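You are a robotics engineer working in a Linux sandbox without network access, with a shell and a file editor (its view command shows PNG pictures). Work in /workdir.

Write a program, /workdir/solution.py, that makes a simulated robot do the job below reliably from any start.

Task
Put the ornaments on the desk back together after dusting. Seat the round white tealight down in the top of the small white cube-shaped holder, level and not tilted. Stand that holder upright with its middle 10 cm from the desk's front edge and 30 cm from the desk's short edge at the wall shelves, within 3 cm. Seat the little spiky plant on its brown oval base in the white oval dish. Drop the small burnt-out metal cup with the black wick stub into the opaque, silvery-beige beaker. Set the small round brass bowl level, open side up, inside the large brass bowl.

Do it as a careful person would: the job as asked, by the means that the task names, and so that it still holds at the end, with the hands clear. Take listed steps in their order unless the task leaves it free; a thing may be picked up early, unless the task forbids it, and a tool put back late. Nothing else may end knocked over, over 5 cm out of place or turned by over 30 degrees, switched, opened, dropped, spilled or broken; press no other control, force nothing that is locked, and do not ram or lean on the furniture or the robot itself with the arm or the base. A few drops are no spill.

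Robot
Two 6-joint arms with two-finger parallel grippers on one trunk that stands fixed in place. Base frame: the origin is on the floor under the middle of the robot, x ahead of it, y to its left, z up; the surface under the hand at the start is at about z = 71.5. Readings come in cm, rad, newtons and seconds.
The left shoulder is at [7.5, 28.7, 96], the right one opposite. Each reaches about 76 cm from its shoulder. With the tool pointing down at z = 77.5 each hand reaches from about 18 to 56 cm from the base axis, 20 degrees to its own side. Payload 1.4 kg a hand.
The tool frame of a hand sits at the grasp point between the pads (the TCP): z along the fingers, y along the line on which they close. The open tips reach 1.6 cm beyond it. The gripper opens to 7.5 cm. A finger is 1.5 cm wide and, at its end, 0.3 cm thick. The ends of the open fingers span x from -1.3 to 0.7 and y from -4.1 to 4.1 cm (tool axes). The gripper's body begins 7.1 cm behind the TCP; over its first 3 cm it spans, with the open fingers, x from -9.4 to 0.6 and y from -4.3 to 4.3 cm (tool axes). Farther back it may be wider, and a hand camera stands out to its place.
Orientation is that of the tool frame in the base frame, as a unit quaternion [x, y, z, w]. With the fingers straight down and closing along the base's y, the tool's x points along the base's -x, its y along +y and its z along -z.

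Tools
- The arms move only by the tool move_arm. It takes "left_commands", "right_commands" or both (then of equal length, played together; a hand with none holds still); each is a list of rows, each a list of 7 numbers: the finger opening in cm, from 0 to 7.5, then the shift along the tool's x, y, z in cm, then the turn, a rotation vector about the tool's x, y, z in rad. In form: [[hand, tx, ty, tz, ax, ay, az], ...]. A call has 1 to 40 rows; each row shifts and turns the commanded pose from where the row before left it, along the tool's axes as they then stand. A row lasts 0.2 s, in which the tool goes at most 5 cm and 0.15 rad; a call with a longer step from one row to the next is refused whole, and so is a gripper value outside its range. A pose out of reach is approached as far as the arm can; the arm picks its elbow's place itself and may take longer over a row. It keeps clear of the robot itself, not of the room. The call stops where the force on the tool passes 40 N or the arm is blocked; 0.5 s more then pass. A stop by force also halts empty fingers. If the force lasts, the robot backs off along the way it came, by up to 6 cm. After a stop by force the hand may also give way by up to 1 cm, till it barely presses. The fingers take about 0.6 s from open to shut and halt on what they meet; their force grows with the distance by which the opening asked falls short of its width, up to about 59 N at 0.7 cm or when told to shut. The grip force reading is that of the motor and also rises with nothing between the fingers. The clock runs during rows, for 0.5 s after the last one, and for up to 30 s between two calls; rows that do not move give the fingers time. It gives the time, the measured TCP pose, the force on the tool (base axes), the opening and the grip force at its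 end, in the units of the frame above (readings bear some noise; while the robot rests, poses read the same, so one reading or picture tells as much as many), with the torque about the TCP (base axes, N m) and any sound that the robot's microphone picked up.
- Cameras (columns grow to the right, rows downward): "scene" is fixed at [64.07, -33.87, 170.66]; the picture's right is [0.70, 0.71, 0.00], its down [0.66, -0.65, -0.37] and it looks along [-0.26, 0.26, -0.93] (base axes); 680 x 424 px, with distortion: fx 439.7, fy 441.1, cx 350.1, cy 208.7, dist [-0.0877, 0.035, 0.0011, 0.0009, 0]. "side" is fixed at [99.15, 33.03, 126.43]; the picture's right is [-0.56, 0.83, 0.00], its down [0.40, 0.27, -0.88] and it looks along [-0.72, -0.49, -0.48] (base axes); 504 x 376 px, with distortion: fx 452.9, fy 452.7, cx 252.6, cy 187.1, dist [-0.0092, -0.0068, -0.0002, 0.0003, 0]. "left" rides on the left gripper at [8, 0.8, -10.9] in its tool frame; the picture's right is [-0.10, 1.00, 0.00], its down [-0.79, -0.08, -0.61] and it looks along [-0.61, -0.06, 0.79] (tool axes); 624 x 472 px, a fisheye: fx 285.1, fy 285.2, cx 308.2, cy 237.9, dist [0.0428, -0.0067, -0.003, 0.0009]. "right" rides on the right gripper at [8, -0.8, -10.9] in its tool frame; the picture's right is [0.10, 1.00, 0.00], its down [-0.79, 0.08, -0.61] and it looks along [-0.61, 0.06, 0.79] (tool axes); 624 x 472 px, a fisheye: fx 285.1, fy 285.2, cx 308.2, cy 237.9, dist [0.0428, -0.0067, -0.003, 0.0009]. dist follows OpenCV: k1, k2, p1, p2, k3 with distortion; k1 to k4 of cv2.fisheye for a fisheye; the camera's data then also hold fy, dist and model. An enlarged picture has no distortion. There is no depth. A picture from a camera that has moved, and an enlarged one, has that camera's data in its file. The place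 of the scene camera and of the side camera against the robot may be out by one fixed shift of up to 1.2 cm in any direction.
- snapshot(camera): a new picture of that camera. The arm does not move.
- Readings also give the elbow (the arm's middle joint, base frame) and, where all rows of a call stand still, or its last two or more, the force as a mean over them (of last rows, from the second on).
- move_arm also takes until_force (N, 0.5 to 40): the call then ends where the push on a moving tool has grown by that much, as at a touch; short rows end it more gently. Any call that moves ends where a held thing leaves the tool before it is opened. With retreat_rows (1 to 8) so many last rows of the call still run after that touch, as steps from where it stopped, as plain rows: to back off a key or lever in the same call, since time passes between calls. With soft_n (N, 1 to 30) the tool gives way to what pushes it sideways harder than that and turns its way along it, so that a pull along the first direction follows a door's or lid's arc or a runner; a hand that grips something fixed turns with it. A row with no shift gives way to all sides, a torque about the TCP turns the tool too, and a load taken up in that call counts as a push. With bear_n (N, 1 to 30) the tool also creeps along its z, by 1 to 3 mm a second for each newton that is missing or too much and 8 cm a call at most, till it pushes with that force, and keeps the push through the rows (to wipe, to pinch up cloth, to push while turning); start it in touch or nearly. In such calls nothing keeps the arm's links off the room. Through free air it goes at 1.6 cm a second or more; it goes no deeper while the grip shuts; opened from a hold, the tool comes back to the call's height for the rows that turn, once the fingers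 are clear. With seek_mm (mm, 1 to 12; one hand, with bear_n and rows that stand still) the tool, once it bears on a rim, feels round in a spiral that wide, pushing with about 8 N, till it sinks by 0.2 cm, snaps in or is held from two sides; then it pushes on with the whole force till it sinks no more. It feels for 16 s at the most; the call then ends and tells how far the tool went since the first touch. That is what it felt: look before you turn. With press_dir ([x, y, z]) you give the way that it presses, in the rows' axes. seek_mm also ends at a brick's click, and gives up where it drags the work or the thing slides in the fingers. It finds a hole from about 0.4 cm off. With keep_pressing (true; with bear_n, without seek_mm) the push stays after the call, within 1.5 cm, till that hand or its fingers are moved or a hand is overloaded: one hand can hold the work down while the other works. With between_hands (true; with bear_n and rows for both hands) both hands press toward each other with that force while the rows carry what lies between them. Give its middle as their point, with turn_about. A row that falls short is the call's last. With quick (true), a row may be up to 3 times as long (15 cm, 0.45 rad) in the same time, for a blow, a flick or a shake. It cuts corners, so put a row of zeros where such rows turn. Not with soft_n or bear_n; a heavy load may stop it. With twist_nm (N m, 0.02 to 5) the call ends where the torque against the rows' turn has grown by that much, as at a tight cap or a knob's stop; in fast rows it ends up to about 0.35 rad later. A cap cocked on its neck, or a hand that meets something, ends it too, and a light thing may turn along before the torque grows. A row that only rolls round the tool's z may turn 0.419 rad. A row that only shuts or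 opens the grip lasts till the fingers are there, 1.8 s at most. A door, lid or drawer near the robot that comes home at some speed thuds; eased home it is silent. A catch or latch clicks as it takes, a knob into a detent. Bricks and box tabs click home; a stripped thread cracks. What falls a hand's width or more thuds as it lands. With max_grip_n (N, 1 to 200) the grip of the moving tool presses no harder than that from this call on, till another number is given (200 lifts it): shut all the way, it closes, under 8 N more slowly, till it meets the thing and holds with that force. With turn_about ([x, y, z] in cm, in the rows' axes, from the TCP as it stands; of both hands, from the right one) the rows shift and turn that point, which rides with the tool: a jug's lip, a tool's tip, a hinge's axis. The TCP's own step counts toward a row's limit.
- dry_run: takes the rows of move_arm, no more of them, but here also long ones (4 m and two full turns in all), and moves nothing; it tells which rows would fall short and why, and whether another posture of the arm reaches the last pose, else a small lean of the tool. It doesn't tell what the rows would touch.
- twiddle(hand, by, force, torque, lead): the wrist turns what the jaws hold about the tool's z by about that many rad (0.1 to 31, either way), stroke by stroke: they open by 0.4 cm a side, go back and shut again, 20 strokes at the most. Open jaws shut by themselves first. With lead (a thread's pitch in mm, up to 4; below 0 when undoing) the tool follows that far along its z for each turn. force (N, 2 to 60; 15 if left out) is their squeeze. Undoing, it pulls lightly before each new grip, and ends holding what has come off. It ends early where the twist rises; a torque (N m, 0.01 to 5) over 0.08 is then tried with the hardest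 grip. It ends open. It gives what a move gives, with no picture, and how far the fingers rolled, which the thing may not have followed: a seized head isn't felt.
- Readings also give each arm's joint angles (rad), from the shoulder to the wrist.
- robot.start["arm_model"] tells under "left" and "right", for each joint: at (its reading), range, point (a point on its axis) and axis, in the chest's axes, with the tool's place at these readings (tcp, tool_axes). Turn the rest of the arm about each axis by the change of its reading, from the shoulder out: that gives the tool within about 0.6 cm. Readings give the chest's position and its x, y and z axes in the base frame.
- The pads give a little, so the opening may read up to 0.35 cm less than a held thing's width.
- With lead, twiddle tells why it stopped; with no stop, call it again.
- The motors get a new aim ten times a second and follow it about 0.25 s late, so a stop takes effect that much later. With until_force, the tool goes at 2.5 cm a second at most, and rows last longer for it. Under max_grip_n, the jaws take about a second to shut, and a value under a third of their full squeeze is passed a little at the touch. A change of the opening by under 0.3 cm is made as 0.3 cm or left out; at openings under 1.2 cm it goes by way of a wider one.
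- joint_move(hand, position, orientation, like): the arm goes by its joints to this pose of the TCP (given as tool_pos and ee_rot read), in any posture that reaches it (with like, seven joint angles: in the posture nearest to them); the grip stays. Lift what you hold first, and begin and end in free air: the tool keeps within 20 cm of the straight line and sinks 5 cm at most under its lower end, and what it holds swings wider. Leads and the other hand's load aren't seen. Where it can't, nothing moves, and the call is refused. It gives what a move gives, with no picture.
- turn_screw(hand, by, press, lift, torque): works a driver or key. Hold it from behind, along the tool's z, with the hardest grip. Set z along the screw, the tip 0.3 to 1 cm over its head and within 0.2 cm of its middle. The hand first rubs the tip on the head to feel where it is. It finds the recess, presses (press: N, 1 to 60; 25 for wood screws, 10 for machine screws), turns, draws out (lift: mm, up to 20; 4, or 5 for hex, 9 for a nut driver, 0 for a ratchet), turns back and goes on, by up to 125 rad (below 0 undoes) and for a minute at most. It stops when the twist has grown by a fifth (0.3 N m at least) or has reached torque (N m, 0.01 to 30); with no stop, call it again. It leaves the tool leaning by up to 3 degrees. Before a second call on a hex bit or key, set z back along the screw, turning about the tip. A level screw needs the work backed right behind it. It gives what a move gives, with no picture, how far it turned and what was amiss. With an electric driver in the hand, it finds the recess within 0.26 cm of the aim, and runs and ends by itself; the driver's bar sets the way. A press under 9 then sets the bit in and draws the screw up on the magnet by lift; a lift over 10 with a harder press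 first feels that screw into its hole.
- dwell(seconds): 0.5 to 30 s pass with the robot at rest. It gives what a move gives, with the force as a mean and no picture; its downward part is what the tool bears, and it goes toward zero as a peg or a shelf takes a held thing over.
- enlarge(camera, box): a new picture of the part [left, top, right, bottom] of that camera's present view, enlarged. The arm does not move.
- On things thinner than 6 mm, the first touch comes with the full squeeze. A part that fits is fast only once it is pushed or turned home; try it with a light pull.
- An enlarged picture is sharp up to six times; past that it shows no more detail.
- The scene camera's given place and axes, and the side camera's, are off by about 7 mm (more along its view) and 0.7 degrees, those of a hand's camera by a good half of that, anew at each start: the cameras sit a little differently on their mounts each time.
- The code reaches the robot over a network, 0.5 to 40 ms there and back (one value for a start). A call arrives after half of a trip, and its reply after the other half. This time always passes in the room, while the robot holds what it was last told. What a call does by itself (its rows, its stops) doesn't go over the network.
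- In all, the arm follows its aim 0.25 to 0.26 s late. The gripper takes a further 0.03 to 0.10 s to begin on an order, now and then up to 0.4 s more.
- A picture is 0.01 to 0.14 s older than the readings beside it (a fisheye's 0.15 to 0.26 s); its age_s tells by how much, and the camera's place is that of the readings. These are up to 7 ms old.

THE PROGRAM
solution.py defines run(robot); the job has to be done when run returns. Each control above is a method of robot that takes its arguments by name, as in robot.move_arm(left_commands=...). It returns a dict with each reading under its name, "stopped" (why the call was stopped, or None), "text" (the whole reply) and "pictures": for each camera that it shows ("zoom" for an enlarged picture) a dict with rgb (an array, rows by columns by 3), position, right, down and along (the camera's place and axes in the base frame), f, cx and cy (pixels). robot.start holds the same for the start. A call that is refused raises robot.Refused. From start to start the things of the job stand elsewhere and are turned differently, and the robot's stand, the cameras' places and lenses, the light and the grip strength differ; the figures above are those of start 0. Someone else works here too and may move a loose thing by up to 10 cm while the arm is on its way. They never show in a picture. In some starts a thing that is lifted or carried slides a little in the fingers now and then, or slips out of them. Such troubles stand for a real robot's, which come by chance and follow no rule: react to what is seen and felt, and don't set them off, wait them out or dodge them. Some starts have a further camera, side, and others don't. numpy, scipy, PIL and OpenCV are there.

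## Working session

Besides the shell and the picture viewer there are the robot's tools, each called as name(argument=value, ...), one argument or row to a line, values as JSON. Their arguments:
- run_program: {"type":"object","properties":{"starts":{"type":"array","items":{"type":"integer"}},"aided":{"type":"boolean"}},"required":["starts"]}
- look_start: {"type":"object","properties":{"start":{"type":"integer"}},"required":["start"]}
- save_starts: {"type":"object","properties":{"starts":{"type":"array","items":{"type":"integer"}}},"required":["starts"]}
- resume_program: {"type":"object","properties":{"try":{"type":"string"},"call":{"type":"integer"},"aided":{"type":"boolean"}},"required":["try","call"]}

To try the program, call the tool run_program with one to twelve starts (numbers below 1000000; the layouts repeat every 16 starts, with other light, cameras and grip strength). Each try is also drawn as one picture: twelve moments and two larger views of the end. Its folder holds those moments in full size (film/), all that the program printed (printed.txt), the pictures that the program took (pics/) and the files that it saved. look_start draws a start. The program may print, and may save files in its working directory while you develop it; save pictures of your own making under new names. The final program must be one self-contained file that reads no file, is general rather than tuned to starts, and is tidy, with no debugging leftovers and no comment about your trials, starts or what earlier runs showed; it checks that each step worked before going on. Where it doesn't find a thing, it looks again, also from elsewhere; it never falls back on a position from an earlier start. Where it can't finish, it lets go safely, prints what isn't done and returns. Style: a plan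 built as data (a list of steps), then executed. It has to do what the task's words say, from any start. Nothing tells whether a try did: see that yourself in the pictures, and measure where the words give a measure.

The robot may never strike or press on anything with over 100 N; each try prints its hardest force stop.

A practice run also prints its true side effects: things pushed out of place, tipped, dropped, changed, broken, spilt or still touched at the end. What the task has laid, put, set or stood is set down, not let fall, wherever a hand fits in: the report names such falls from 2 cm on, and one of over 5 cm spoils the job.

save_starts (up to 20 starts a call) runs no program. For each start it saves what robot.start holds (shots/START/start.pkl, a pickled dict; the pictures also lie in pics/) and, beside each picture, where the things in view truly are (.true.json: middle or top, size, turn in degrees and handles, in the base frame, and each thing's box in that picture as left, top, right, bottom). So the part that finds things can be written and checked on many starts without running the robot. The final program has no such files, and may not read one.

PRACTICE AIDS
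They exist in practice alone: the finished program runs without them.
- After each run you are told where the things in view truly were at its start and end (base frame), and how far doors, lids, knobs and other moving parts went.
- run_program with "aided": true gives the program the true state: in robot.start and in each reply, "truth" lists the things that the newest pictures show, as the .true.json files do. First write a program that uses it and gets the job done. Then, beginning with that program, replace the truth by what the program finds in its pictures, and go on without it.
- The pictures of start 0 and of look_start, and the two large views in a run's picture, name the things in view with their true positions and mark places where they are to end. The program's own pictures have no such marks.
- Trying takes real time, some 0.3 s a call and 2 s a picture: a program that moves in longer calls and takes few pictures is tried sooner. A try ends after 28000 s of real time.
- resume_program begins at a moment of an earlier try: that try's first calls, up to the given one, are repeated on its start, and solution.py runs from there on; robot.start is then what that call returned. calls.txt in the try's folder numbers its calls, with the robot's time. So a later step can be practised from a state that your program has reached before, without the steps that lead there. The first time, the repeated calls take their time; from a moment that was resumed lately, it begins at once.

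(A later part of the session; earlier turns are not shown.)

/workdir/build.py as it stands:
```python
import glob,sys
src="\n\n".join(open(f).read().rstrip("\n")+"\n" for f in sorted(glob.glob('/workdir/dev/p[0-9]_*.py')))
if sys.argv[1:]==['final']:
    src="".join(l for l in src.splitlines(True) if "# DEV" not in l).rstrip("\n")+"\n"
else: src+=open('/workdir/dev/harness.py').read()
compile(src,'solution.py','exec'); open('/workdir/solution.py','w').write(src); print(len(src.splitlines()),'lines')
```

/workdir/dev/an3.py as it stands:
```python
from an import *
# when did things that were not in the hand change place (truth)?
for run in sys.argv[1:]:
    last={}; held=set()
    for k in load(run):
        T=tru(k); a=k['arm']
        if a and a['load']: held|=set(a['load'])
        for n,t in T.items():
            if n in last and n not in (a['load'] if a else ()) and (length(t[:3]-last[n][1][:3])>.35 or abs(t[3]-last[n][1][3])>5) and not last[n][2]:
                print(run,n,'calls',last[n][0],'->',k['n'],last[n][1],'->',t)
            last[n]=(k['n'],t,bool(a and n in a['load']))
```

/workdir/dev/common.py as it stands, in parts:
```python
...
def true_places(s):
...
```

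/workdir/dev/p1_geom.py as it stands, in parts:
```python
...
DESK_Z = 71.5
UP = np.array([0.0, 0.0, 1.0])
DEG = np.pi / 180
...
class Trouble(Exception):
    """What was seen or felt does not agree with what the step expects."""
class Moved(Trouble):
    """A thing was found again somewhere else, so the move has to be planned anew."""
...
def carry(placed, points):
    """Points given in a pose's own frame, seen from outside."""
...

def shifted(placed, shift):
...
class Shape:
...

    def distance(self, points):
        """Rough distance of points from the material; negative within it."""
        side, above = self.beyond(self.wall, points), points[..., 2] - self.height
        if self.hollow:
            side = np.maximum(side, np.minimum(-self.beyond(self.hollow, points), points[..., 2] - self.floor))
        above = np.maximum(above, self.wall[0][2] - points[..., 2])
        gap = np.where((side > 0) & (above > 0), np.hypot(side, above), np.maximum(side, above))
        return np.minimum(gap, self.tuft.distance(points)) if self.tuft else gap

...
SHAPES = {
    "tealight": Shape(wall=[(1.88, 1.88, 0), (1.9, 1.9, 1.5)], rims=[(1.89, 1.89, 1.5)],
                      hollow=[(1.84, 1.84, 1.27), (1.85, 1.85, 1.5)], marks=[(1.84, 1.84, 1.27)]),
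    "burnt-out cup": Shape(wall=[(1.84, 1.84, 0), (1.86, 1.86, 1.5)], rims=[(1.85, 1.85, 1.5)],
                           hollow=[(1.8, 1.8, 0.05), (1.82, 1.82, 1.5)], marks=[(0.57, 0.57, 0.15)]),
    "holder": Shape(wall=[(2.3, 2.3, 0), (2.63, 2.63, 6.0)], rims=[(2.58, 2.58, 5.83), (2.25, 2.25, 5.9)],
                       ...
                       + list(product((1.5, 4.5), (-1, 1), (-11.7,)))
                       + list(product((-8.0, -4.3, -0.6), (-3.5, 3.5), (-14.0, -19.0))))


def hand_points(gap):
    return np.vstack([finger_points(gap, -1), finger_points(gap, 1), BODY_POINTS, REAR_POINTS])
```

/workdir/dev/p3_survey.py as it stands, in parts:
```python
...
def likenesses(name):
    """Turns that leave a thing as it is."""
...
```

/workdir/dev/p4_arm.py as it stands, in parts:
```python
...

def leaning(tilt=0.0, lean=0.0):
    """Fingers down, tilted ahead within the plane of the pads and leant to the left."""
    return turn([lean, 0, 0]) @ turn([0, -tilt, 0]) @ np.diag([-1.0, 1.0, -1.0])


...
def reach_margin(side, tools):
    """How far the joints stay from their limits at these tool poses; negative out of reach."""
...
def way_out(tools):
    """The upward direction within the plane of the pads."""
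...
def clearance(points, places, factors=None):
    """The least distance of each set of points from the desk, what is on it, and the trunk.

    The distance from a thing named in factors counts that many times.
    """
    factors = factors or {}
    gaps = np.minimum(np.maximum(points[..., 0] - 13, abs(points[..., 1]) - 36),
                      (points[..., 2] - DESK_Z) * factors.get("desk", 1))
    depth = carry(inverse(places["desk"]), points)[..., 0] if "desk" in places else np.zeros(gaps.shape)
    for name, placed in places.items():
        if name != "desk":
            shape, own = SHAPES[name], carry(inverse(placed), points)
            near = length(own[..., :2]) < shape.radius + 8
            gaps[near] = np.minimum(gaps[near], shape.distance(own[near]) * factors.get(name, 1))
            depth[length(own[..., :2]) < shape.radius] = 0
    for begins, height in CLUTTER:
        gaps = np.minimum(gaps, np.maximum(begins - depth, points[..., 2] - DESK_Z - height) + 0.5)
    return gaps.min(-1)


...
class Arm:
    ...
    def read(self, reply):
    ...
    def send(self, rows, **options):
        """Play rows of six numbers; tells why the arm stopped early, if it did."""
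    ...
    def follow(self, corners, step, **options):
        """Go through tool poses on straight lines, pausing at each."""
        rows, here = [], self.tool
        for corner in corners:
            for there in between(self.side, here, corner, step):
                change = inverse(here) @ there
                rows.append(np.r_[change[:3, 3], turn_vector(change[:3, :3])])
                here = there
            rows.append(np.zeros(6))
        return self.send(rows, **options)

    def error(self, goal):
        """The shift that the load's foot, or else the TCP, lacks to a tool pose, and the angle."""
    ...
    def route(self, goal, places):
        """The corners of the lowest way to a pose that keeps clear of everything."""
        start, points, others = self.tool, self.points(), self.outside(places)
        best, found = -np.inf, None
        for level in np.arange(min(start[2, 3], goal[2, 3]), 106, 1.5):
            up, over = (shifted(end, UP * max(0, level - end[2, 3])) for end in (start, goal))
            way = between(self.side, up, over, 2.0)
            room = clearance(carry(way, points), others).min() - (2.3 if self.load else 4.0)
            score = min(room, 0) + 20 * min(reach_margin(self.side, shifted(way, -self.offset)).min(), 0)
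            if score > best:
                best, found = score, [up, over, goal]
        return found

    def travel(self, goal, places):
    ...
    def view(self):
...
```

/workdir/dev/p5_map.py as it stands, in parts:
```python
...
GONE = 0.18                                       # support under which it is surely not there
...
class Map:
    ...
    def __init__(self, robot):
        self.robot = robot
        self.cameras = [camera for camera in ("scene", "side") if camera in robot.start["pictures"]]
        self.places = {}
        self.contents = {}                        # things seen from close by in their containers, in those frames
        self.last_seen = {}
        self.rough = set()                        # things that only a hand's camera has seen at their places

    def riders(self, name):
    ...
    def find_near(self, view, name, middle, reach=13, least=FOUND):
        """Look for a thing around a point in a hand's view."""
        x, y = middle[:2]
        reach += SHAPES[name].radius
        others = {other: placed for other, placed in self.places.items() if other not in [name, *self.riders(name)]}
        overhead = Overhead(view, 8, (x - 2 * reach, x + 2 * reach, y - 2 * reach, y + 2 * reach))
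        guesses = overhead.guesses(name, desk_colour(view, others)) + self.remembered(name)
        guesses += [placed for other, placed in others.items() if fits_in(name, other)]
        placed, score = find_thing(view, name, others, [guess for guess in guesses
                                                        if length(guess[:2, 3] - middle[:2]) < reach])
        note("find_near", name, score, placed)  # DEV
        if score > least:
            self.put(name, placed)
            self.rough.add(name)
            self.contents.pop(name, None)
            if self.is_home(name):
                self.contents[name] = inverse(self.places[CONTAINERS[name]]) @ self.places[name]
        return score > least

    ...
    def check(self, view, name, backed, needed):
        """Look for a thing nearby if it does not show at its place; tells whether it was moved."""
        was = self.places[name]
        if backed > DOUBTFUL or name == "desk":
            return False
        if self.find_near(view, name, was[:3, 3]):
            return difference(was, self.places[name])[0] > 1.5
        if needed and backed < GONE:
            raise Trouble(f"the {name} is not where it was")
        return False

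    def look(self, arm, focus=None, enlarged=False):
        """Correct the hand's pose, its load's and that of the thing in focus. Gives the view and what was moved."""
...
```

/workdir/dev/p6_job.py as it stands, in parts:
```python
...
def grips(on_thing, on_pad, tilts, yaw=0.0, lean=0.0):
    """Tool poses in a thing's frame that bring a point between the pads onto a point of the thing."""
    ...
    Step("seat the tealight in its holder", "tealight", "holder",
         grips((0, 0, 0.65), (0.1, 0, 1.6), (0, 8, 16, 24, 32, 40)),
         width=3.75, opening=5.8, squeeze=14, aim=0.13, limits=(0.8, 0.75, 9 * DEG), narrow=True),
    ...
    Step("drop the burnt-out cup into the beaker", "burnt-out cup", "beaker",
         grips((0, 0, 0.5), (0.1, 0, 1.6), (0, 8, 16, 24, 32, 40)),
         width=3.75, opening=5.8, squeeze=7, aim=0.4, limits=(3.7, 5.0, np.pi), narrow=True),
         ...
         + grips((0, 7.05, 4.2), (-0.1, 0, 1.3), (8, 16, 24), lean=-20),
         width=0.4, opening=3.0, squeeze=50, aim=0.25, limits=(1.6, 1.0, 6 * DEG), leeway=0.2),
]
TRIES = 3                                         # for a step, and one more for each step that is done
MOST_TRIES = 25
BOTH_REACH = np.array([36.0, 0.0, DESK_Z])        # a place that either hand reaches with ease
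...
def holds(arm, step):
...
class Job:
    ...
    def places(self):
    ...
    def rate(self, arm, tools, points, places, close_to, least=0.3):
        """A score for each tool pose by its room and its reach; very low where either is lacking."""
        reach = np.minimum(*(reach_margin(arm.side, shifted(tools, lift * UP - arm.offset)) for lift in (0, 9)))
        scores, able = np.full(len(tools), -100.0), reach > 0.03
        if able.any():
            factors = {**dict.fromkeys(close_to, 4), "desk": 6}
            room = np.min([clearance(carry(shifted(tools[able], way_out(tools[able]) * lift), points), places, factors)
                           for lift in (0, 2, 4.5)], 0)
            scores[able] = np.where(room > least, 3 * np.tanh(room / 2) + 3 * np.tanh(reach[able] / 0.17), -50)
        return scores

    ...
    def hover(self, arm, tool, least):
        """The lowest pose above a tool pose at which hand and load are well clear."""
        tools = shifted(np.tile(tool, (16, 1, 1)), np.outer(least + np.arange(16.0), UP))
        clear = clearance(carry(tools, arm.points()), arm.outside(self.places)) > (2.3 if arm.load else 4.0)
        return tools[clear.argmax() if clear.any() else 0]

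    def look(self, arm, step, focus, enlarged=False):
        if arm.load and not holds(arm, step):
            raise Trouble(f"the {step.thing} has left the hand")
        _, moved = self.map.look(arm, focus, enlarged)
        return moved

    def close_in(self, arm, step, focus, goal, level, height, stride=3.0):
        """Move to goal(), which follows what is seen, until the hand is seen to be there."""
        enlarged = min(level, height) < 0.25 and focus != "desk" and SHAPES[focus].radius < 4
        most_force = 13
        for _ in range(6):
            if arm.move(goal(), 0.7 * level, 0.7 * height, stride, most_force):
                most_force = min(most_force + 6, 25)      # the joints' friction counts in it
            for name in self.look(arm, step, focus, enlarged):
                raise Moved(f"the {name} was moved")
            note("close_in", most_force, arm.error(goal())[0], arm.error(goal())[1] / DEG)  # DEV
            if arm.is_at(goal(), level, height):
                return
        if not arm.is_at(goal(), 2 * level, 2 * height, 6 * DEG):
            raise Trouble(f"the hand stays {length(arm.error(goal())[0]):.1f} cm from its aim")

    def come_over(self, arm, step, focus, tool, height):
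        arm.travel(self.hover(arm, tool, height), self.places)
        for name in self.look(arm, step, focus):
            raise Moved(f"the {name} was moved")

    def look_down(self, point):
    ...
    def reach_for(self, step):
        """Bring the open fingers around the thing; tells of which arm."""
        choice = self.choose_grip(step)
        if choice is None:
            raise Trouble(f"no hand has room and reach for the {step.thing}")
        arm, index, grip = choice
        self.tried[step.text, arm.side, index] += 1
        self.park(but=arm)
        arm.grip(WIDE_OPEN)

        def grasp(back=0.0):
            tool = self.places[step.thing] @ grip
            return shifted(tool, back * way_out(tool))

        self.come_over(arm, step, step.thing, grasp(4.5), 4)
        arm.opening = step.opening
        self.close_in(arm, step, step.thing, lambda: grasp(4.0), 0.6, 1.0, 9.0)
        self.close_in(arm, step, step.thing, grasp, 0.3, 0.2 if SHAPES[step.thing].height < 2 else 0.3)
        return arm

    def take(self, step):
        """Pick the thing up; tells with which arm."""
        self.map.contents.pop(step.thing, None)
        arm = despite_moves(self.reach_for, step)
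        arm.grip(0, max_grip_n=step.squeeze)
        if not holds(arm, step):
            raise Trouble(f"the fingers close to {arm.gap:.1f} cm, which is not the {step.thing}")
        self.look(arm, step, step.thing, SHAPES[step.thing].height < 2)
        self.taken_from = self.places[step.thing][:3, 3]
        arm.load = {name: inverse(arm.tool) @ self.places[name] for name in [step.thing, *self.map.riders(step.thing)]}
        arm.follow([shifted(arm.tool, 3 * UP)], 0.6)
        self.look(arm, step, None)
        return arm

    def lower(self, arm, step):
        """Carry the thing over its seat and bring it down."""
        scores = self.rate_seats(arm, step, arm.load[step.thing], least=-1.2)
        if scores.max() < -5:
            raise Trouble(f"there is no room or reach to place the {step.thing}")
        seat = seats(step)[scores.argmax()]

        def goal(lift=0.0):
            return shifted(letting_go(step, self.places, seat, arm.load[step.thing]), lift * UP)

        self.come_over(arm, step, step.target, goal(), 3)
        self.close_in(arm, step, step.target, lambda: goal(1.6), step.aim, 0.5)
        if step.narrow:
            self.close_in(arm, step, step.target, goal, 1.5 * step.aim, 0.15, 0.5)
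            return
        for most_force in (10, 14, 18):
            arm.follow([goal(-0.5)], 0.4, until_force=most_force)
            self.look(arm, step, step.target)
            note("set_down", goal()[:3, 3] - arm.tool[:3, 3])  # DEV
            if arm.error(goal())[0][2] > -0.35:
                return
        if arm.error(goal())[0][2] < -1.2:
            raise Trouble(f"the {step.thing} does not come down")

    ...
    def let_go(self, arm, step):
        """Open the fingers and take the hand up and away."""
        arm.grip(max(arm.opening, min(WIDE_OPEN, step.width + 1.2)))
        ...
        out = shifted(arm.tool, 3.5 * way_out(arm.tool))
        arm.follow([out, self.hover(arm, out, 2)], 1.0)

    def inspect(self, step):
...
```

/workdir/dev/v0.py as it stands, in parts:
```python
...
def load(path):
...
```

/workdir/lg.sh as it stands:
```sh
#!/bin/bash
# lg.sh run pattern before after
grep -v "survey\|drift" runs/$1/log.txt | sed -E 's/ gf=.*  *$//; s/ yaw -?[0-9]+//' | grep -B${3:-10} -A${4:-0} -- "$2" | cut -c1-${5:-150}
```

```bash
cd /workdir && cat > dev/ed.py <<'EOF'
def sub(f,a,b,n=1):
    f='/workdir/dev/'+f if '/' not in f else f
    s=open(f).read(); assert s.count(a)>=1,(f,a); assert n==0 or s.count(a)==1,('many',f,a); open(f,'w').write(s.replace(a,b))
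EOF
python - <<'EOF'
import sys; sys.path.insert(0,'dev')
from ed import sub
f='p1_geom.py'
sub(f,'''    def distance(self, points):
        """Rough distance of points from the material; negative within it."""''','''    def distance(self, points, filled=False):
        """Rough distance of points from the material, or from the filled body; negative within it."""''')
sub(f,'''        if self.hollow:
            side = np.maximum(side''','''        if self.hollow and not filled:
            side = np.maximum(side''')
sub(f,'''

def hand_points(gap):''','''
SIGHT_POINTS = np.vstack([np.linspace((8, 0, -10.9), aim, 8)[1:5] for aim in ((0, -3, 1.6), (0, 3, 1.6), (3, 0, 1.6))])


def hand_points(gap):''')
sub(f,"(-3.5, 3.5), (-14.0, -19.0))))\n\n","(-3.5, 3.5), (-14.0, -19.0))))\n")
f='p4_arm.py'
sub(f,"\n\n\ndef leaning","\nABOVE_ALL = DESK_Z + 15                           # a hand at this height clears the things wherever they stand\n\n\ndef leaning")
sub(f,"    The distance from a thing named in factors counts that many times.\n","    The distance from a thing named in factors counts that many times; only their hollows are open.\n")
sub(f,"shape.distance(own[near]) * factors.get(name, 1))","shape.distance(own[near], name not in factors) * factors.get(name, 1))")
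sub(f,'''        """Go through tool poses on straight lines, pausing at each."""''','''        """Go through tool poses on straight lines, pausing at each, and let the arm settle."""''')
sub(f,"        return self.send(rows, **options)","        return self.send(rows + [np.zeros(6)] * 2, **options)")
sub(f,'''        """The corners of the lowest way to a pose that keeps clear of everything."""''','''        """The corners of a way to a pose that keeps clear of everything; a load is carried low."""''')
sub(f,"np.arange(min(start[2, 3], goal[2, 3]), 106, 1.5)","np.arange(min(start[2, 3], goal[2, 3]) if self.load else ABOVE_ALL, 106, 1.5)")
f='p5_map.py'
sub(f,'''        x, y = middle[:2]
        reach +=''','''        if view.camera[2, 3] < DESK_Z + SHAPES[name].height + 4:
            return False
        x, y = middle[:2]
        reach +=''')
sub(f,'''        if needed and backed < GONE:
            raise''','''        if backed < GONE and (needed or self.missed[name] < 2):
            self.missed[name] += 1
            raise''')
sub(f,"        self.last_seen = {}\n","        self.last_seen = {}\n        self.missed = Counter()                   # how often a hand's camera did not see a thing at its place\n")
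f='p6_job.py'
sub(f,"grips((0, 0, 0.5), (0.1, 0, 1.6)","grips((0, 0, 0.65), (0.1, 0, 1.6)")
sub(f,"limits=(1.6, 1.0, 6 * DEG), leeway","limits=(1.7, 1.0, 12 * DEG), leeway")
sub(f,"\nTRIES = 3 ","\nSTRIDE = 3.0                                      # the hand goes down no farther between two looks\nTRIES = 4 ")
sub(f,'''        """A score for each tool pose by its room and its reach; very low where either is lacking."""''','''        """A score for each tool pose by its room, its reach and its camera's sight; very low where it is unfit."""''')
sub(f,'''            scores[able] = np.where(room > least, 3 * np.tanh(room / 2) + 3 * np.tanh(reach[able] / 0.17), -50)
''','''            around = {name: placed for name, placed in places.items() if name not in factors}
            sight = clearance(carry(tools[able], SIGHT_POINTS), around, {"desk": 100})
            fair = 3 * np.tanh(room / 2) + 3 * np.tanh(reach[able] / 0.17) + np.tanh(sight / 1.5) - 1
            scores[able] = np.where(room > least, fair, -50)
''')
sub(f,'''        """The lowest pose above a tool pose at which hand and load are well clear."""''','''        """The lowest pose above a tool pose at which hand and load are well clear; an empty hand stays high."""''')
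sub(f,'''        return tools[clear.argmax() if''','''        if not arm.load:
            clear &= (tools[:, 2, 3] > ABOVE_ALL) | (reach_margin(arm.side, shifted(tools, UP - arm.offset)) < 0.03)
        return tools[clear.argmax() if''')
sub(f,'''        _, moved = self.map.look(arm, focus, enlarged)
        return moved

    def close_in(self, arm, step, focus, goal, level, height, stride=3.0):''','''        _, moved = self.map.look(arm, focus, enlarged)
        return moved

    def watch(self, *arguments):
        for name in self.look(*arguments):
            raise Moved(f"the {name} was moved")

    def close_in(self, arm, step, focus, goal, level, height, stride=STRIDE):''')
sub(f,'''            for name in self.look(arm, step, focus, enlarged):
                raise Moved(f"the {name} was moved")
''','''            self.watch(arm, step, focus, enlarged)
''')
sub(f,'''    def come_over(self, arm, step, focus, tool, height):
        arm.travel(self.hover(arm, tool, height), self.places)
        for name in self.look(arm, step, focus):
            raise Moved(f"the {name} was moved")
''','''    def come_over(self, arm, step, focus, goal):
        """Travel to above goal() and go down, stride by stride, until it is near."""
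        arm.travel(self.hover(arm, goal(), 1.5), self.places)
        for _ in range(8):
            self.watch(arm, step, focus)
            above = -arm.error(goal())[0][2]
            if above < STRIDE + 0.5:
                return
            arm.follow([shifted(goal(), (above - STRIDE) * UP)], 1.0, until_force=20)
''')
sub(f,'''        self.come_over(arm, step, step.thing, grasp(4.5), 4)
''','''        self.come_over(arm, step, step.thing, lambda: grasp(4.0))
''')
sub(f,"0.6, 1.0, 9.0)","0.6, 1.0, 2 * STRIDE)")
sub(f,"        self.come_over(arm, step, step.target, goal(), 3)\n","        self.come_over(arm, step, step.target, lambda: goal(1.6))\n")
sub(f,'''        if not holds(arm, step):
            raise Trouble(f"the fingers close''','''        for _ in range(4):
            if arm.gap > step.width + 0.4:        # a fingertip that drags on the desk halts a gentle grip
                arm.follow([shifted(arm.tool, 0.2 * UP)], 1.0)
        if not holds(arm, step):
            raise Trouble(f"the fingers close''')
sub(f,"        arm.follow([out, self.hover(arm, out, 2)], 1.0)\n","        arm.follow([out, self.hover(arm, out, 2)], 1.5)\n")
EOF
python build.py && timeout 550 python dev/t11.py 2>&1 | tail -20
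```

```text
1658 lines
0 r4 3.9/6.4 v12   | l0 5.9/5.9 v12   | l1 5.3/5.4 v11   | r0 5.9/5.2 v9    | r0 6.0/4.6 v5    0.6
1 l5 3.2/6.4 v4    | l0 5.7/5.9 v12   | l1 5.3/4.8 v10   | r4 5.3/5.9 v7    | r0 6.0/4.6 v19   0.5
2 r2 4.6/6.4 v4    | l2 5.8/5.9 v12   | l1 5.7/5.2 v12   | r4 5.3/5.6 v15   | r0 6.0/4.6 v5    0.6
3 r0 5.8/6.4 v8    | l1 5.4/5.9 v12   | l1 4.5/5.6 v12   | r3 5.2/5.4 v9    | r0 6.0/4.6 v5    0.7
4 l3 5.2/6.4 v3    | l2 5.2/5.9 v12   | l3 5.6/5.7 v11   | r4 5.3/5.8 v5    | r0 6.0/4.6 v5    0.6
5 l1 3.7/6.3 v9    | l2 5.3/6.0 v2    | l1 4.4/5.6 v13   | r0 5.9/4.9 v12   | r0 6.0/4.6 v7    0.7
6 l0 5.6/6.4 v2    | l0 5.9/5.9 v2    | l1 5.6/5.6 v12   | r0 4.5/5.6 v11   | r0 6.0/4.6 v7    0.8
7 l3 2.6/6.4 v3    | l0 5.9/5.9 v12   | l1 5.7/5.6 v12   | r3 5.5/5.8 v9    | r0 6.0/4.6 v5    0.5
8 l3 4.9/6.4 v10   | l0 5.5/5.9 v12   | l3 5.8/5.5 v11   | r5 5.0/5.8 v14   | r3 6.0/4.6 v18   0.5
9 l0 5.5/6.1 v3    | r0 5.9/5.4 v12   | l1 4.6/5.5 v12   | r3 5.5/5.4 v8    | r0 6.0/4.6 v5    0.7
10 r0 5.1/6.4 v2    | l2 5.6/6.0 v12   | l1 5.7/5.5 v11   | r3 5.5/5.6 v9    | r0 6.0/4.6 v5    0.6
11 l0 5.0/6.2 v2    | l3 5.8/6.0 v12   | l1 5.7/4.7 v10   | r3 5.5/5.5 v9    | r0 6.0/4.6 v19   0.7
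12 r0 4.4/6.3 v8    | r2 5.7/5.8 v2    | l3 5.8/5.7 v12   | r4 5.3/5.8 v15   | r0 6.0/4.6 v5    0.7
13 r0 5.6/5.7 v12   | l0 5.9/5.9 v12   | l1 5.0/4.7 v10   | l5 5.0/5.8 v16   | r0 6.0/4.6 v19   0.6
14 l0 5.7/6.3 v2    | r0 5.1/5.4 v8    | l1 5.3/5.6 v12   | r0 5.9/5.7 v12   | r0 6.0/4.6 v8    0.8
15 l2 5.6/6.4 v10   | l2 5.7/6.0 v12   | l4 5.8/5.1 v7    | r4 4.9/5.6 v15   | r0 6.0/4.6 v18   0.6
```

```bash
cd /workdir && cat > dev/t20.py <<'EOF'
from common import *
class R: pass
for s in map(int,sys.argv[2:]):
    r=R(); r.start=pickle.load(open(f'shots/{s}/start.pkl','rb')); job=Job(r); job.map.places=P=true_places(s); step=PLAN[int(sys.argv[1])]
    print(s,{n[:5]:np.round(p[:2,3]) for n,p in P.items()})
    for arm in job.arms:
        for i,g in enumerate(step.grips):
            tools=P[step.thing]@likenesses(step.thing)@g; sc=job.rate(arm,tools,hand_points(step.opening),P,[step.thing]); t=tools[sc.argmax()]
            if sc.max()<-5: continue
            room=min(clearance(carry(shifted(t,way_out(t)*l),hand_points(step.opening)),P,{step.thing:4,'desk':6}) for l in (0,2,4.5))
            sight=clearance(carry(t,SIGHT_POINTS),{n:p for n,p in P.items() if n not in(step.thing,'desk')},{'desk':100})
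            print('  ',arm.side[0],i,f"score {sc.max():.1f} room {room:.1f} reach",np.round([reach_margin(arm.side,shifted(t,l*UP)) for l in(0,9,13.5)],2),f"sight {sight:.1f}")
EOF
python dev/t20.py 0 0 1 5 7
```

```text
0 {'teali': array([51.,  1.]), 'holde': array([33., -0.]), 'plant': array([34., 17.]), 'burnt': array([ 35., -15.]), 'beake': array([ 48., -11.]), 'small': array([ 35., -42.]), 'large': array([ 58., -29.]), 'dish': array([50., 15.]), 'desk': array([29., 35.])}
   l 3 score 2.5 room 0.4 reach [0.2  0.13 0.05] sight 3.8
   l 4 score 3.5 room 0.6 reach [0.29 0.22 0.14] sight 4.0
   l 5 score 3.3 room 0.5 reach [0.29 0.24 0.16] sight 3.3
   r 3 score 3.1 room 0.4 reach [0.27 0.2  0.12] sight 3.4
   r 4 score 3.9 room 0.6 reach [0.49 0.42 0.34] sight 4.0
   r 5 score 3.7 room 0.5 reach [0.72 0.67 0.6 ] sight 3.3
1 {'teali': array([59., -3.]), 'holde': array([38., -2.]), 'plant': array([39., 22.]), 'burnt': array([ 43., -11.]), 'beake': array([ 56., -12.]), 'small': array([ 40., -28.]), 'dish': array([55., 22.]), 'large': array([ 63., -29.]), 'desk': array([34., 35.])}
   l 5 score 3.2 room 0.8 reach [0.19 0.15 0.09] sight 6.8
5 {'teali': array([46., 10.]), 'holde': array([34., -2.]), 'plant': array([32., 30.]), 'burnt': array([ 32., -10.]), 'beake': array([45., -2.]), 'small': array([ 34., -30.]), 'dish': array([44., 25.]), 'large': array([ 53., -24.]), 'desk': array([24., 40.])}
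   l 0 score 1.2 room 0.5 reach [0.03 0.03 0.03] sight 2.3
   l 1 score 3.7 room 0.5 reach [0.48 0.39 0.3 ] sight 4.4
   l 2 score 3.9 room 0.6 reach [0.67 0.58 0.48] sight 4.7
   l 3 score 4.0 room 0.7 reach [0.82 0.73 0.63] sight 5.6
   l 4 score 4.2 room 0.9 reach [0.98 0.89 0.8 ] sight 5.6
   l 5 score 4.3 room 0.9 reach [0.99 1.04 0.96] sight 5.4
   r 3 score 1.7 room 0.6 reach [ 0.12  0.05 -0.02] sight 2.4
   r 4 score 3.8 room 0.9 reach [0.28 0.22 0.14] sight 5.6
   r 5 score 4.3 room 0.9 reach [0.47 0.42 0.35] sight 5.4
7 {'teali': array([54.,  6.]), 'holde': array([32., 11.]), 'plant': array([36., 34.]), 'burnt': array([ 32., -10.]), 'beake': array([48., -3.]), 'small': array([ 36., -31.]), 'dish': array([50., 20.]), 'large': array([ 58., -24.]), 'desk': array([29., 40.])}
   l 2 score 1.3 room 0.5 reach [ 0.13  0.05 -0.03] sight 1.0
   l 3 score 2.6 room 0.6 reach [0.38 0.3  0.22] sight -0.2
   l 4 score 2.1 room 0.5 reach [0.59 0.53 0.45] sight -1.1
```

run_program(
  starts=[22,23,25,35,37,40,45,5],
  aided=true,
)

```text
start 22: the program ran to its end; ended at 321 s after 228 calls; force stops 0; side effects: none; picture: runs/013_start22/film.png
truly, at the start (base frame, cm): tealight middle [42.6, 4.3, 72.3], turned -41.0 degrees; tealight holder top [28.7, -1.8, 75.3], turned 63.0 degrees; tealight holder middle [28.7, -1.8, 74.5], turned 63.0 degrees; desk top [66.5, -35.0, 71.5], turned -90.0 degrees; air plant middle [29.3, 23.0, 77.2], turned -104.0 degrees; white dish top [43.9, 27.8, 72.1], turned 87.0 degrees; spent tealight middle [34.3, -8.9, 72.3], turned 109.0 degrees; candle glass middle [43.0, -7.1, 76.2], turned -170.0 degrees; small metal bowl middle [30.2, -30.1, 74.2], turned 86.0 degrees; metal bowl top [53.0, -24.0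, 71.9], turned -90.0 degrees; oval dish middle [43.9, 27.8, 74.3], turned 87.0 degrees; large metal bowl middle [53.0, -24.0, 75.2], turned -90.0 degrees; massage ball middle [61.0, 7.0, 75.2], turned -90.0 degrees; massage ball middle [61.0, -1.0, 75.2], turned -90.0 degrees; ball tray middle [61.0, 3.0, 73.0], turned -90.0 degrees; dumbbell middle [64.0, 20.0, 74.1], turned 5.0 degrees
truly, at the end (base frame, cm): tealight middle [34.2, 9.9, 76.1], turned -154.0 degrees; tealight holder top [34.1, 9.8, 75.3], turned 166.0 degrees; tealight holder middle [34.1, 9.8, 74.5], turned 166.0 degrees; desk top [66.5, -35.0, 71.5], turned -90.0 degrees; air plant middle [44.0, 27.8, 77.8], turned 83.0 degrees; white dish top [43.9, 27.8, 72.1], turned 87.0 degrees; spent tealight middle [43.2, -7.1, 73.1], turned -117.0 degrees; candle glass middle [43.0, -7.1, 76.2], turned -170.0 degrees; small metal bowl middle [53.5, -24.0, 74.6], turned 145.0 degrees; metal bowl top [52.9, -24.0, 71.9], turned -91.0 degrees; timer dial middle [35.4, -76.6, 75.9], turned to 0.0 degrees (shut 0.0, open 270.0); stretch timer middle [35.0, -80.0, 73.3], turned -90.0 degrees
truly, parts that move: timer dial turns from 0 (shut) to 270 (open) degrees: 0 at the start, 0 to 0 on the way, 0 at the end
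All done.

start 23: the program ran to its end; ended at 304 s after 219 calls; force stops 0; side effects: none; picture: runs/013_start23/film.png
truly, at the start (base frame, cm): tealight middle [53.8, 6.3, 72.3], turned 7.0 degrees; tealight holder top [31.7, 10.6, 75.3], turned -51.0 degrees; tealight holder middle [31.7, 10.6, 74.5], turned -51.0 degrees; desk top [71.5, -35.0, 71.5], turned -90.0 degrees; air plant middle [35.5, 34.0, 77.2], turned -152.0 degrees; white dish top [50.0, 20.0, 72.1], turned -90.0 degrees; spent tealight middle [31.9, -10.0, 72.3], turned -108.0 degrees; candle glass middle [48.0, -3.3, 76.2], turned -128.0 degrees; small metal bowl middle [36.4, -30.9, 74.2], turned -162.0 degrees; metal bowl top [58.0, -24.0, 71.9], turned -90.0 degrees; oval dish middle [50.0, 20.0, 74.3], turned -90.0 degrees; large metal bowl middle [58.0, -24.0, 75.2], turned -90.0 degrees
truly, at the end (base frame, cm): tealight middle [38.7, 9.6, 76.1], turned 91.0 degrees; tealight holder top [38.8, 9.4, 75.3], turned 151.0 degrees; tealight holder middle [38.8, 9.4, 74.5], turned 151.0 degrees; desk top [71.5, -35.0, 71.5], turned -90.0 degrees; air plant middle [49.6, 19.9, 77.8], turned -93.0 degrees; spent tealight middle [47.9, -3.3, 73.1], turned -47.0 degrees; candle glass middle [48.0, -3.3, 76.2], turned -128.0 degrees; small metal bowl middle [58.6, -24.0, 74.6], turned -105.0 degrees; metal bowl top [58.0, -24.0, 71.9], turned -90.0 degrees; timer dial middle [40.5, -76.5, 75.9], turned to 0.0 degrees (shut 0.0, open 270.0)
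truly, parts that move: timer dial turns from 0 (shut) to 270 (open) degrees: 0 at the start, 0 to 0 on the way, 0 at the end
All done.

start 25: the program ran to its end; ended at 331 s after 229 calls; force stops 0; side effects: none; picture: runs/013_start25/film.png
truly, at the start (base frame, cm): tealight middle [36.0, 4.9, 72.3], turned 128.0 degrees; tealight holder top [34.5, -6.8, 75.3], turned 98.0 degrees; tealight holder middle [34.5, -6.8, 74.5], turned 98.0 degrees; desk top [71.5, -40.0, 71.5], turned -90.0 degrees; air plant middle [36.0, 14.5, 77.2], turned 36.0 degrees; white dish top [51.3, 21.8, 72.1], turned -90.0 degrees; spent tealight middle [31.0, -15.6, 72.3], turned -149.0 degrees; candle glass middle [52.7, -7.9, 76.2], turned 129.0 degrees; small metal bowl middle [36.2, -30.2, 74.2], turned -161.0 degrees; metal bowl top [58.0, -29.0, 71.9], turned -90.0 degrees; oval dish middle [51.3, 21.8, 74.3], turned -90.0 degrees; large metal bowl middle [58.0, -29.0, 75.2], turned -90.0 degrees
truly, at the end (base frame, cm): tealight middle [39.4, 4.7, 76.1], turned 36.0 degrees; tealight holder top [39.3, 4.9, 75.3], turned -60.0 degrees; tealight holder middle [39.3, 4.9, 74.5], turned -60.0 degrees; desk top [71.5, -40.0, 71.5], turned -90.0 degrees; air plant middle [51.5, 22.0, 77.8], turned -89.0 degrees; spent tealight middle [52.7, -7.4, 73.1], turned -81.0 degrees; candle glass middle [52.7, -7.9, 76.2], turned 129.0 degrees; small metal bowl middle [58.8, -29.0, 74.6], turned -112.0 degrees; metal bowl top [58.0, -29.0, 71.9], turned -90.0 degrees
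All done.

start 35: the program ran to its end; ended at 364 s after 247 calls; force stops 0; side effects: none; picture: runs/013_start35/film.png
truly, at the start (base frame, cm): tealight middle [32.1, 4.7, 72.3], turned -150.0 degrees; tealight holder top [37.1, -4.9, 75.3], turned -97.0 degrees; tealight holder middle [37.1, -4.9, 74.5], turned -97.0 degrees; desk top [71.5, -35.0, 71.5], turned -90.0 degrees; air plant middle [36.8, 20.9, 77.2], turned 154.0 degrees; white dish top [50.0, 20.0, 72.1], turned -90.0 degrees; spent tealight middle [31.1, -11.4, 72.3], turned -161.0 degrees; candle glass middle [49.9, -3.0, 76.2], turned -80.0 degrees; small metal bowl middle [35.2, -23.5, 74.2], turned -84.0 degrees; metal bowl top [58.0, -24.0, 71.9], turned -90.0 degrees; oval dish middle [50.0, 20.0, 74.3], turned -90.0 degrees; large metal bowl middle [58.0, -24.0, 75.2], turned -90.0 degrees
truly, at the end (base frame, cm): tealight middle [39.1, 10.0, 76.1], turned 166.0 degrees; tealight holder top [39.1, 10.1, 75.3], turned -119.0 degrees; tealight holder middle [39.1, 10.1, 74.5], turned -119.0 degrees; desk top [71.5, -35.0, 71.5], turned -90.0 degrees; air plant middle [50.6, 19.7, 77.8], turned -81.0 degrees; white dish top [50.0, 20.0, 72.1], turned -90.0 degrees; spent tealight middle [49.8, -3.1, 73.1], turned -78.0 degrees; candle glass middle [49.9, -3.0, 76.2], turned -80.0 degrees; small metal bowl middle [58.6, -23.9, 74.6], turned -178.0 degrees; metal bowl top [58.0, -24.0, 71.9], turned -90.0 degrees; timer dial middle [40.4, -76.6, 75.9], turned to 0.0 degrees (shut 0.0, open 270.0)
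truly, parts that move: timer dial turns from 0 (shut) to 270 (open) degrees: 0 at the start, 0 to 0 on the way, 0 at the end
Setback: the right arm stopped on its way (stopped in row 7 (right hand): the held thing left the t
All done.

start 37: the program ran to its end; ended at 337 s after 256 calls; force stops 0; side effects: none; picture: runs/013_start37/film.png
truly, at the start (base frame, cm): tealight middle [46.3, 10.5, 72.3], turned 78.0 degrees; tealight holder top [33.5, -1.5, 75.3], turned -16.0 degrees; tealight holder middle [33.5, -1.5, 74.5], turned -16.0 degrees; air plant middle [32.0, 30.0, 77.2], turned 105.0 degrees; white dish top [44.4, 25.0, 72.1], turned -80.0 degrees; spent tealight middle [31.8, -9.5, 72.3], turned -116.0 degrees; candle glass middle [44.6, -2.1, 76.2], turned -37.0 degrees; small metal bowl middle [33.5, -30.5, 74.2], turned 89.0 degrees; metal bowl top [53.0, -24.0, 71.9], turned -90.0 degrees; oval dish middle [44.4, 25.0, 74.3], turned -80.0 degrees; large metal bowl middle [53.0, -24.0, 75.2], turned -90.0 degrees
truly, at the end (base frame, cm): tealight middle [33.4, 10.7, 76.1], turned -6.0 degrees; tealight holder top [33.4, 10.8, 75.3], turned -30.0 degrees; tealight holder middle [33.4, 10.8, 74.5], turned -30.0 degrees; desk top [66.5, -35.0, 71.5], turned -90.0 degrees; air plant middle [44.6, 25.3, 77.8], turned 105.0 degrees; white dish top [44.4, 25.0, 72.1], turned -80.0 degrees; spent tealight middle [44.9, -1.2, 73.1], turned 73.0 degrees; candle glass middle [44.6, -2.1, 76.2], turned -37.0 degrees; small metal bowl middle [53.4, -23.9, 74.6], turned 46.0 degrees; metal bowl top [53.0, -24.0, 71.9], turned -90.0 degrees; timer dial middle [35.4, -76.6, 75.9], turned to 0.0 degrees (shut 0.0, open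 270.0); stretch timer middle [35.0, -80.0, 73.3], turned -90.0 degrees
truly, parts that move: timer dial turns from 0 (shut) to 270 (open) degrees: 0 at the start, 0 to 0 on the way, 0 at the end
All done.

start 40: the program ran to its end; ended at 347 s after 267 calls; force stops 0; side effects: none; picture: runs/013_start40/film.png
truly, at the start (base frame, cm): tealight middle [56.2, 16.5, 72.3], turned -69.0 degrees; tealight holder top [43.9, 3.5, 75.3], turned -22.0 degrees; tealight holder middle [43.9, 3.5, 74.5], turned -22.0 degrees; desk top [76.5, -30.0, 71.5], turned -90.0 degrees; air plant middle [38.9, 29.3, 77.2], turned -1.0 degrees; white dish top [51.7, 31.5, 72.1], turned -95.0 degrees; spent tealight middle [38.3, -7.7, 72.3], turned -14.0 degrees; candle glass middle [55.4, -0.3, 76.2], turned 33.0 degrees; small metal bowl middle [40.1, -24.3, 74.2], turned -87.0 degrees; metal bowl top [61.4, -19.2, 71.9], turned -174.0 degrees; oval dish middle [51.7, 31.5, 74.3], turned -95.0 degrees
truly, at the end (base frame, cm): tealight middle [43.8, 15.3, 76.1], turned -122.0 degrees; tealight holder top [43.8, 15.5, 75.3], turned 151.0 degrees; tealight holder middle [43.8, 15.5, 74.5], turned 151.0 degrees; desk top [76.5, -30.0, 71.5], turned -90.0 degrees; air plant middle [52.1, 31.4, 77.8], turned 87.0 degrees; spent tealight middle [55.1, -0.7, 73.1], turned 46.0 degrees; candle glass middle [55.4, -0.3, 76.2], turned 33.0 degrees; small metal bowl middle [62.2, -19.4, 74.6], turned -17.0 degrees; metal bowl top [61.4, -19.2, 71.9], turned -174.0 degrees; timer dial middle [45.4, -71.6, 75.9], turned to 0.0 degrees (shut 0.0, open 270.0)
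truly, parts that move: timer dial turns from 0 (shut) to 270 (open) degrees: 0 at the start, 0 to 0 on the way, 0 at the end
All done.

start 45: the program ran to its end; ended at 409 s after 301 calls; force stops 0; side effects: metal bowl was pushed out of place; picture: runs/013_start45/film.png
truly, at the start (base frame, cm): tealight middle [43.8, -4.3, 72.3], turned 103.0 degrees; tealight holder top [37.3, 6.5, 75.3], turned 90.0 degrees; tealight holder middle [37.3, 6.5, 74.5], turned 90.0 degrees; desk top [76.5, -35.0, 71.5], turned -90.0 degrees; air plant middle [42.0, 27.2, 77.2], turned -141.0 degrees; white dish top [55.0, 20.0, 72.1], turned -90.0 degrees; spent tealight middle [36.6, -3.3, 72.3], turned -5.0 degrees; candle glass middle [56.1, 1.0, 76.2], turned -76.0 degrees; small metal bowl middle [42.5, -24.0, 74.2], turned -90.0 degrees; metal bowl top [63.0, -24.0, 71.9], turned -90.0 degrees; oval dish middle [55.0, 20.0, 74.3], turned -90.0 degrees
truly, at the end (base frame, cm): tealight middle [44.4, 9.9, 76.1], turned 59.0 degrees; tealight holder top [44.3, 10.0, 75.3], turned 61.0 degrees; tealight holder middle [44.3, 10.0, 74.5], turned 61.0 degrees; desk top [76.5, -35.0, 71.5], turned -90.0 degrees; air plant middle [55.5, 19.9, 77.8], turned -83.0 degrees; spent tealight middle [56.1, 1.0, 73.1], turned -35.0 degrees; candle glass middle [56.1, 1.0, 76.2], turned -76.0 degrees; small metal bowl middle [42.2, -15.2, 74.6], turned -47.0 degrees; metal bowl top [42.1, -16.3, 71.9], turned -75.0 degrees
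truly, parts that move: timer dial turns from 0 (shut) to 270 (open) degrees: 0 at the start, 0 to 0 on the way, 0 at the end
Setback: the hand stays 1.5 cm from its aim
All done.

start 5: the program ran to its end; ended at 304 s after 242 calls; force stops 0; side effects: none; picture: runs/013_start5/film.png
truly, at the start (base frame, cm): tealight middle [46.3, 10.5, 72.3], turned 78.0 degrees; tealight holder top [33.5, -1.5, 75.3], turned -16.0 degrees; tealight holder middle [33.5, -1.5, 74.5], turned -16.0 degrees; desk top [66.5, -35.0, 71.5], turned -90.0 degrees; air plant middle [32.0, 30.0, 77.2], turned 105.0 degrees; white dish top [44.4, 25.0, 72.1], turned -80.0 degrees; spent tealight middle [31.8, -9.5, 72.3], turned -116.0 degrees; candle glass middle [44.6, -2.1, 76.2], turned -37.0 degrees; small metal bowl middle [33.5, -30.5, 74.2], turned 89.0 degrees; metal bowl top [53.0, -24.0, 71.9], turned -90.0 degrees; oval dish middle [44.4, 25.0, 74.3], turned -80.0 degrees; large metal bowl middle [53.0, -24.0, 75.2], turned -90.0 degrees; massage ball middle [61.0, 7.0, 75.2], turned -90.0 degrees; massage ball middle [61.0, -1.0, 75.2], turned -90.0 degrees; dumbbell middle [64.0, 20.0, 74.1], turned 5.0 degrees; ball tray middle [61.0, 3.0, 73.0], turned -90.0 degrees
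truly, at the end (base frame, cm): tealight middle [33.9, 10.4, 76.1], turned 62.0 degrees; tealight holder top [33.9, 10.4, 75.3], turned 44.0 degrees; tealight holder middle [33.9, 10.4, 74.5], turned 44.0 degrees; desk top [66.5, -35.0, 71.5], turned -90.0 degrees; air plant middle [44.1, 25.4, 77.8], turned 108.0 degrees; spent tealight middle [44.6, -2.0, 73.1], turned -70.0 degrees; candle glass middle [44.6, -2.1, 76.2], turned -37.0 degrees; small metal bowl middle [53.5, -24.1, 74.6], turned 44.0 degrees; metal bowl top [53.0, -24.1, 71.9], turned -90.0 degrees; timer dial middle [35.4, -76.6, 75.9], turned to 0.0 degrees (shut 0.0, open 270.0); stretch timer middle [35.0, -80.0, 73.3], turned -90.0 degrees
truly, parts that move: timer dial turns from 0 (shut) to 270 (open) degrees: 0 at the start, 0 to 0 on the way, 0 at the end
All done.
```

```bash
cd /workdir && python sm.py 013 | cut -c1-170; python dev/an3.py 013_start45 | tail -12 | cut -c1-200; ./lg.sh 013_start45 "TROUBLE" 46 0 160
```

```text
start5   .98(0.1,0.3,1) .73/.00(0.5,0.0,0) .59(0.4,0.1,1) .97(0.1,0.1,1) .99(0.6,0.0,2) | tilt [0, 0, 0, 0, 0] real 604.41 cpu 52.42
start22  .94(0.2,0.2,1) .67/.00(0.3,0.0,0) .65(0.4,0.2,2) .97(0.2,0.0,1) .99(0.6,0.0,1) | tilt [0, 0, 0, 0, 0] real 585.94 cpu 51.19
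start23  .97(0.3,0.3,2) .65/.96(0.3,0.0,0) .70(0.7,0.1,3) .98(0.1,0.2,1) .99(0.4,0.1,1) | tilt [0, 0, 0, 0, 0] real 583.51 cpu 51.38
      #93 135s MOVED the plant was moved
start25  .00(0.4,0.2,2) .79/.91(0.3,0.0,0) .60(0.4,0.2,3) .96(0.4,0.1,1) .97(0.7,0.0,1) | tilt [0, 0, 0, 0, 0] real 604.46 cpu 53.54
start35  .96(0.1,0.4,1) .67/.96(0.4,0.0,0) .62(0.8,0.5,2) .98(0.2,0.1,1) .99(0.7,0.0,1) | tilt [0, 0, 0, 0, 0] real 679.37 cpu 57.06
      #200 298s TROUBLE the right arm stopped on its way (stopped in row 7 (right hand): the held thing left the tool; the commanded pose is now the measure
start37  .94(0.4,0.3,4) .69/.95(0.5,0.0,0) .58(0.3,0.3,1) .89(0.8,0.0,1) .99(0.5,0.0,1) | tilt [0, 0, 0, 0, 0] real 618.77 cpu 54.74
      #112 150s MOVED the plant was moved
start40  .95(0.5,0.3,1) .62/.96(0.4,0.0,0) .57(0.2,0.0,1) .60(0.5,0.2,1) .99(0.5,0.1,1) | tilt [0, 0, 0, 0, 0] real 627.38 cpu 54.30
      #23 30s MOVED the tealight was moved
start45  .99(0.2,0.4,1) .62/.96(0.3,0.0,0) .61(0.3,0.3,2) .70(0.1,0.1,6) | tilt [0, 0, 0, 0, 0] real 753.73 cpu 59.78
      #265 358s TROUBLE the hand stays 1.5 cm from its aim
013_start45 large bowl calls 265 -> 268 [ 63.  -24.   71.5   0.  -90. ] -> [ 39.3 -17.8  67.6  24.  -82. ]
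013_start45 large bowl calls 268 -> 292 [ 39.3 -17.8  67.6  24.  -82. ] -> [ 42.1 -16.3  71.5   0.  -75. ]
#232 319s load small bowl [0.74 0.70 0.50] [ 0.98 -4.43  8.19] tilt 154.7
   m233 r n=5 g=0.0 d=[0.04 0.63 1.  ] pos=[56.07, -23.83, 78.45] F=[0.2, -0.6, -0.3] gap=0.23
#234 320s locate [0.58 0.78] {large:0.76}
#234 320s load small bowl [0.72 0.68 0.70] [ 0.92 -4.44  8.25] tilt 154.9
#234 320s close_in 13 [-0.26  0.5  -1.25] 3.04
   m235 r n=5 g=0.0 d=[-0.47  0.43  0.89] pos=[56.77, -23.41, 78.25] F=[-3.9, -1.0, 1.1] gap=0.23
   m236 r n=5 g=0.0 d=[-0.12  0.96  0.35] pos=[56.7, -23.22, 78.22] F=[-4.9, -0.1, 2.5] gap=0.23
   m237 r n=5 g=0.0 d=[0.02 1.12 0.46] pos=[56.73, -23.11, 77.87] F=[3.6, 0.4, 2.6] gap=0.23
   m238 r n=5 g=0.0 d=[ 0.13  0.76 -0.01] pos=[56.58, -23.14, 77.95] F=[-2.2, -0.3, 2.3] gap=0.23
   m239 r n=4 g=0.0 d=[0.11 0.66 0.13] pos=[56.59, -23.24, 78.04] F=[-3.7, -0.3, 3.5] gap=0.23
   m240 r n=4 g=0.0 d=[0.09 0.87 0.31] pos=[56.44, -23.19, 77.81] F=[3.2, 1.2, 4.1] gap=0.23
#241 330s locate [0.72 0.81] {large:0.78}
#241 330s load small bowl [0.75 0.75 0.69] [ 0.83 -4.77  8.17] tilt 156.4
#241 330s close_in 13 [-1.15  0.05 -0.83] 3.43
   m242 r n=5 g=0.0 d=[-0.11  0.96  0.03] pos=[56.09, -23.01, 77.88] F=[-2.8, -1.4, 3.1] gap=0.23
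   m243 r n=4 g=0.0 d=[0.15 0.9  0.35] pos=[55.95, -23.02, 77.62] F=[3.8, -0.7, 3.9] gap=0.27
   m244 r n=4 g=0.0 d=[0.06 0.43 0.04] pos=[55.89, -23.02, 77.76] F=[-2.3, -1.1, 5.0] gap=0.27
   m245 r n=4 g=0.0 d=[0.14 0.61 0.3 ] pos=[55.78, -23.05, 77.49] F=[4.3, 1.1, 6.3] gap=0.27
   m246 r n=4 g=0.0 d=[0.1  0.45 0.13] pos=[55.72, -23.09, 77.45] F=[3.6, 0.9, 5.7] gap=0.27
   m247 r n=4 g=0.0 d=[-0.02  0.15 -0.  ] pos=[55.59, -23.09, 77.67] F=[-2.0, -0.9, 4.2] gap=0.27
#248 338s locate [0.77 0.76] {large:0.73}
#248 338s load small bowl [0.81 0.77 0.77] [ 0.8  -4.91  8.09] tilt 157.4
#248 338s close_in 13 [-0.4   0.07 -1.14] 3.33
   m249 r n=5 g=0.0 d=[-0.01  0.36  0.61] pos=[55.6, -22.94, 77.54] F=[-2.7, -1.2, 6.8] gap=0.31
   m250 r n=4 g=0.0 d=[0.11 0.37 0.52] pos=[55.48, -22.91, 77.3] F=[0.4, -1.1, 10.5] gap=0.35
   m251 r n=4 g=0.0 d=[0.1  0.16 0.34] pos=[55.49, -22.89, 77.27] F=[2.0, 0.6, 12.3] gap=0.35
   m252 r n=4 g=0.0 d=[0.13 0.17 0.31] pos=[55.5, -22.95, 77.24] F=[0.6, 0.7, 13.3] gap=0.35
   m253 r n=4 g=0.0 d=[0.07 0.25 0.33] pos=[55.51, -23.0, 77.21] F=[-1.0, 1.1, 13.8] gap=0.35
   m254 r n=4 g=0.0 d=[-0.01  0.3   0.34] pos=[55.5, -22.91, 77.17] F=[0.0, -0.6, 15.7] gap=0.31
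#255 347s locate [0.77 0.80] {large:0.76}
#255 347s load small bowl [0.88 0.87 0.85] [ 0.74 -5.28  7.8 ] tilt 160.4
#255 347s close_in 13 [-0.46 -0.04 -1.05] 5.05
   m256 r n=5 g=0.0 d=[0.15 0.14 0.35] pos=[55.59, -23.08, 77.13] F=[-3.2, 0.5, 16.2] gap=0.43
   m257 r n=4 g=0.0 d=[-0.14  0.3   0.39] pos=[55.58, -22.97, 77.05] F=[-0.4, 0.5, 18.4] gap=0.43
   m258 r n=4 g=0.0 d=[-0.02  0.27  0.31] pos=[55.54, -22.96, 77.0] F=[-0.6, -0.2, 18.7] gap=0.43
   m259 r n=4 g=0.0 d=[-0.01  0.27  0.31] pos=[55.5, -22.89, 76.93] F=[-0.9, 0.6, 20.9] gap=0.43
   m260 r n=4 g=0.0 d=[0.04 0.28 0.3 ] pos=[55.42, -22.87, 76.87] F=[-0.4, -0.1, 20.9] gap=0.43
   m261 r n=4 g=0.0 d=[ 0.15 -0.05  0.1 ] pos=[55.56, -23.1, 76.9] F=[-5.3, 0.2, 20.7] gap=0.47
#262 355s locate [0.78 0.80] {large:0.75}
#262 355s load small bowl [0.92 0.88 0.87] [ 0.49 -5.72  7.  ] tilt 164.8
#262 355s close_in 13 [-0.57  0.   -1.2 ] 5.85
   m263 r n=6 g=0.0 d=[0.05 0.44 0.6 ] pos=[55.44, -22.91, 76.61] F=[-4.5, -1.3, 23.1] gap=0.62
   m264 r n=4 g=0.0 d=[0.3  0.28 0.39] pos=[55.29, -23.1, 76.42] F=[-1.1, 0.6, 22.7] gap=0.62
#265 358s locate [0.58 0.71] {large:0.63}
#265 358s load small bowl [0.73 0.69 0.71] [-0.21 -6.15  6.96] tilt 168.3
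#265 358s close_in 13 [-0.61 -1.32 -0.11] 7.39
#265 358s TROUBLE the hand stays 1.5 cm from its aim
```

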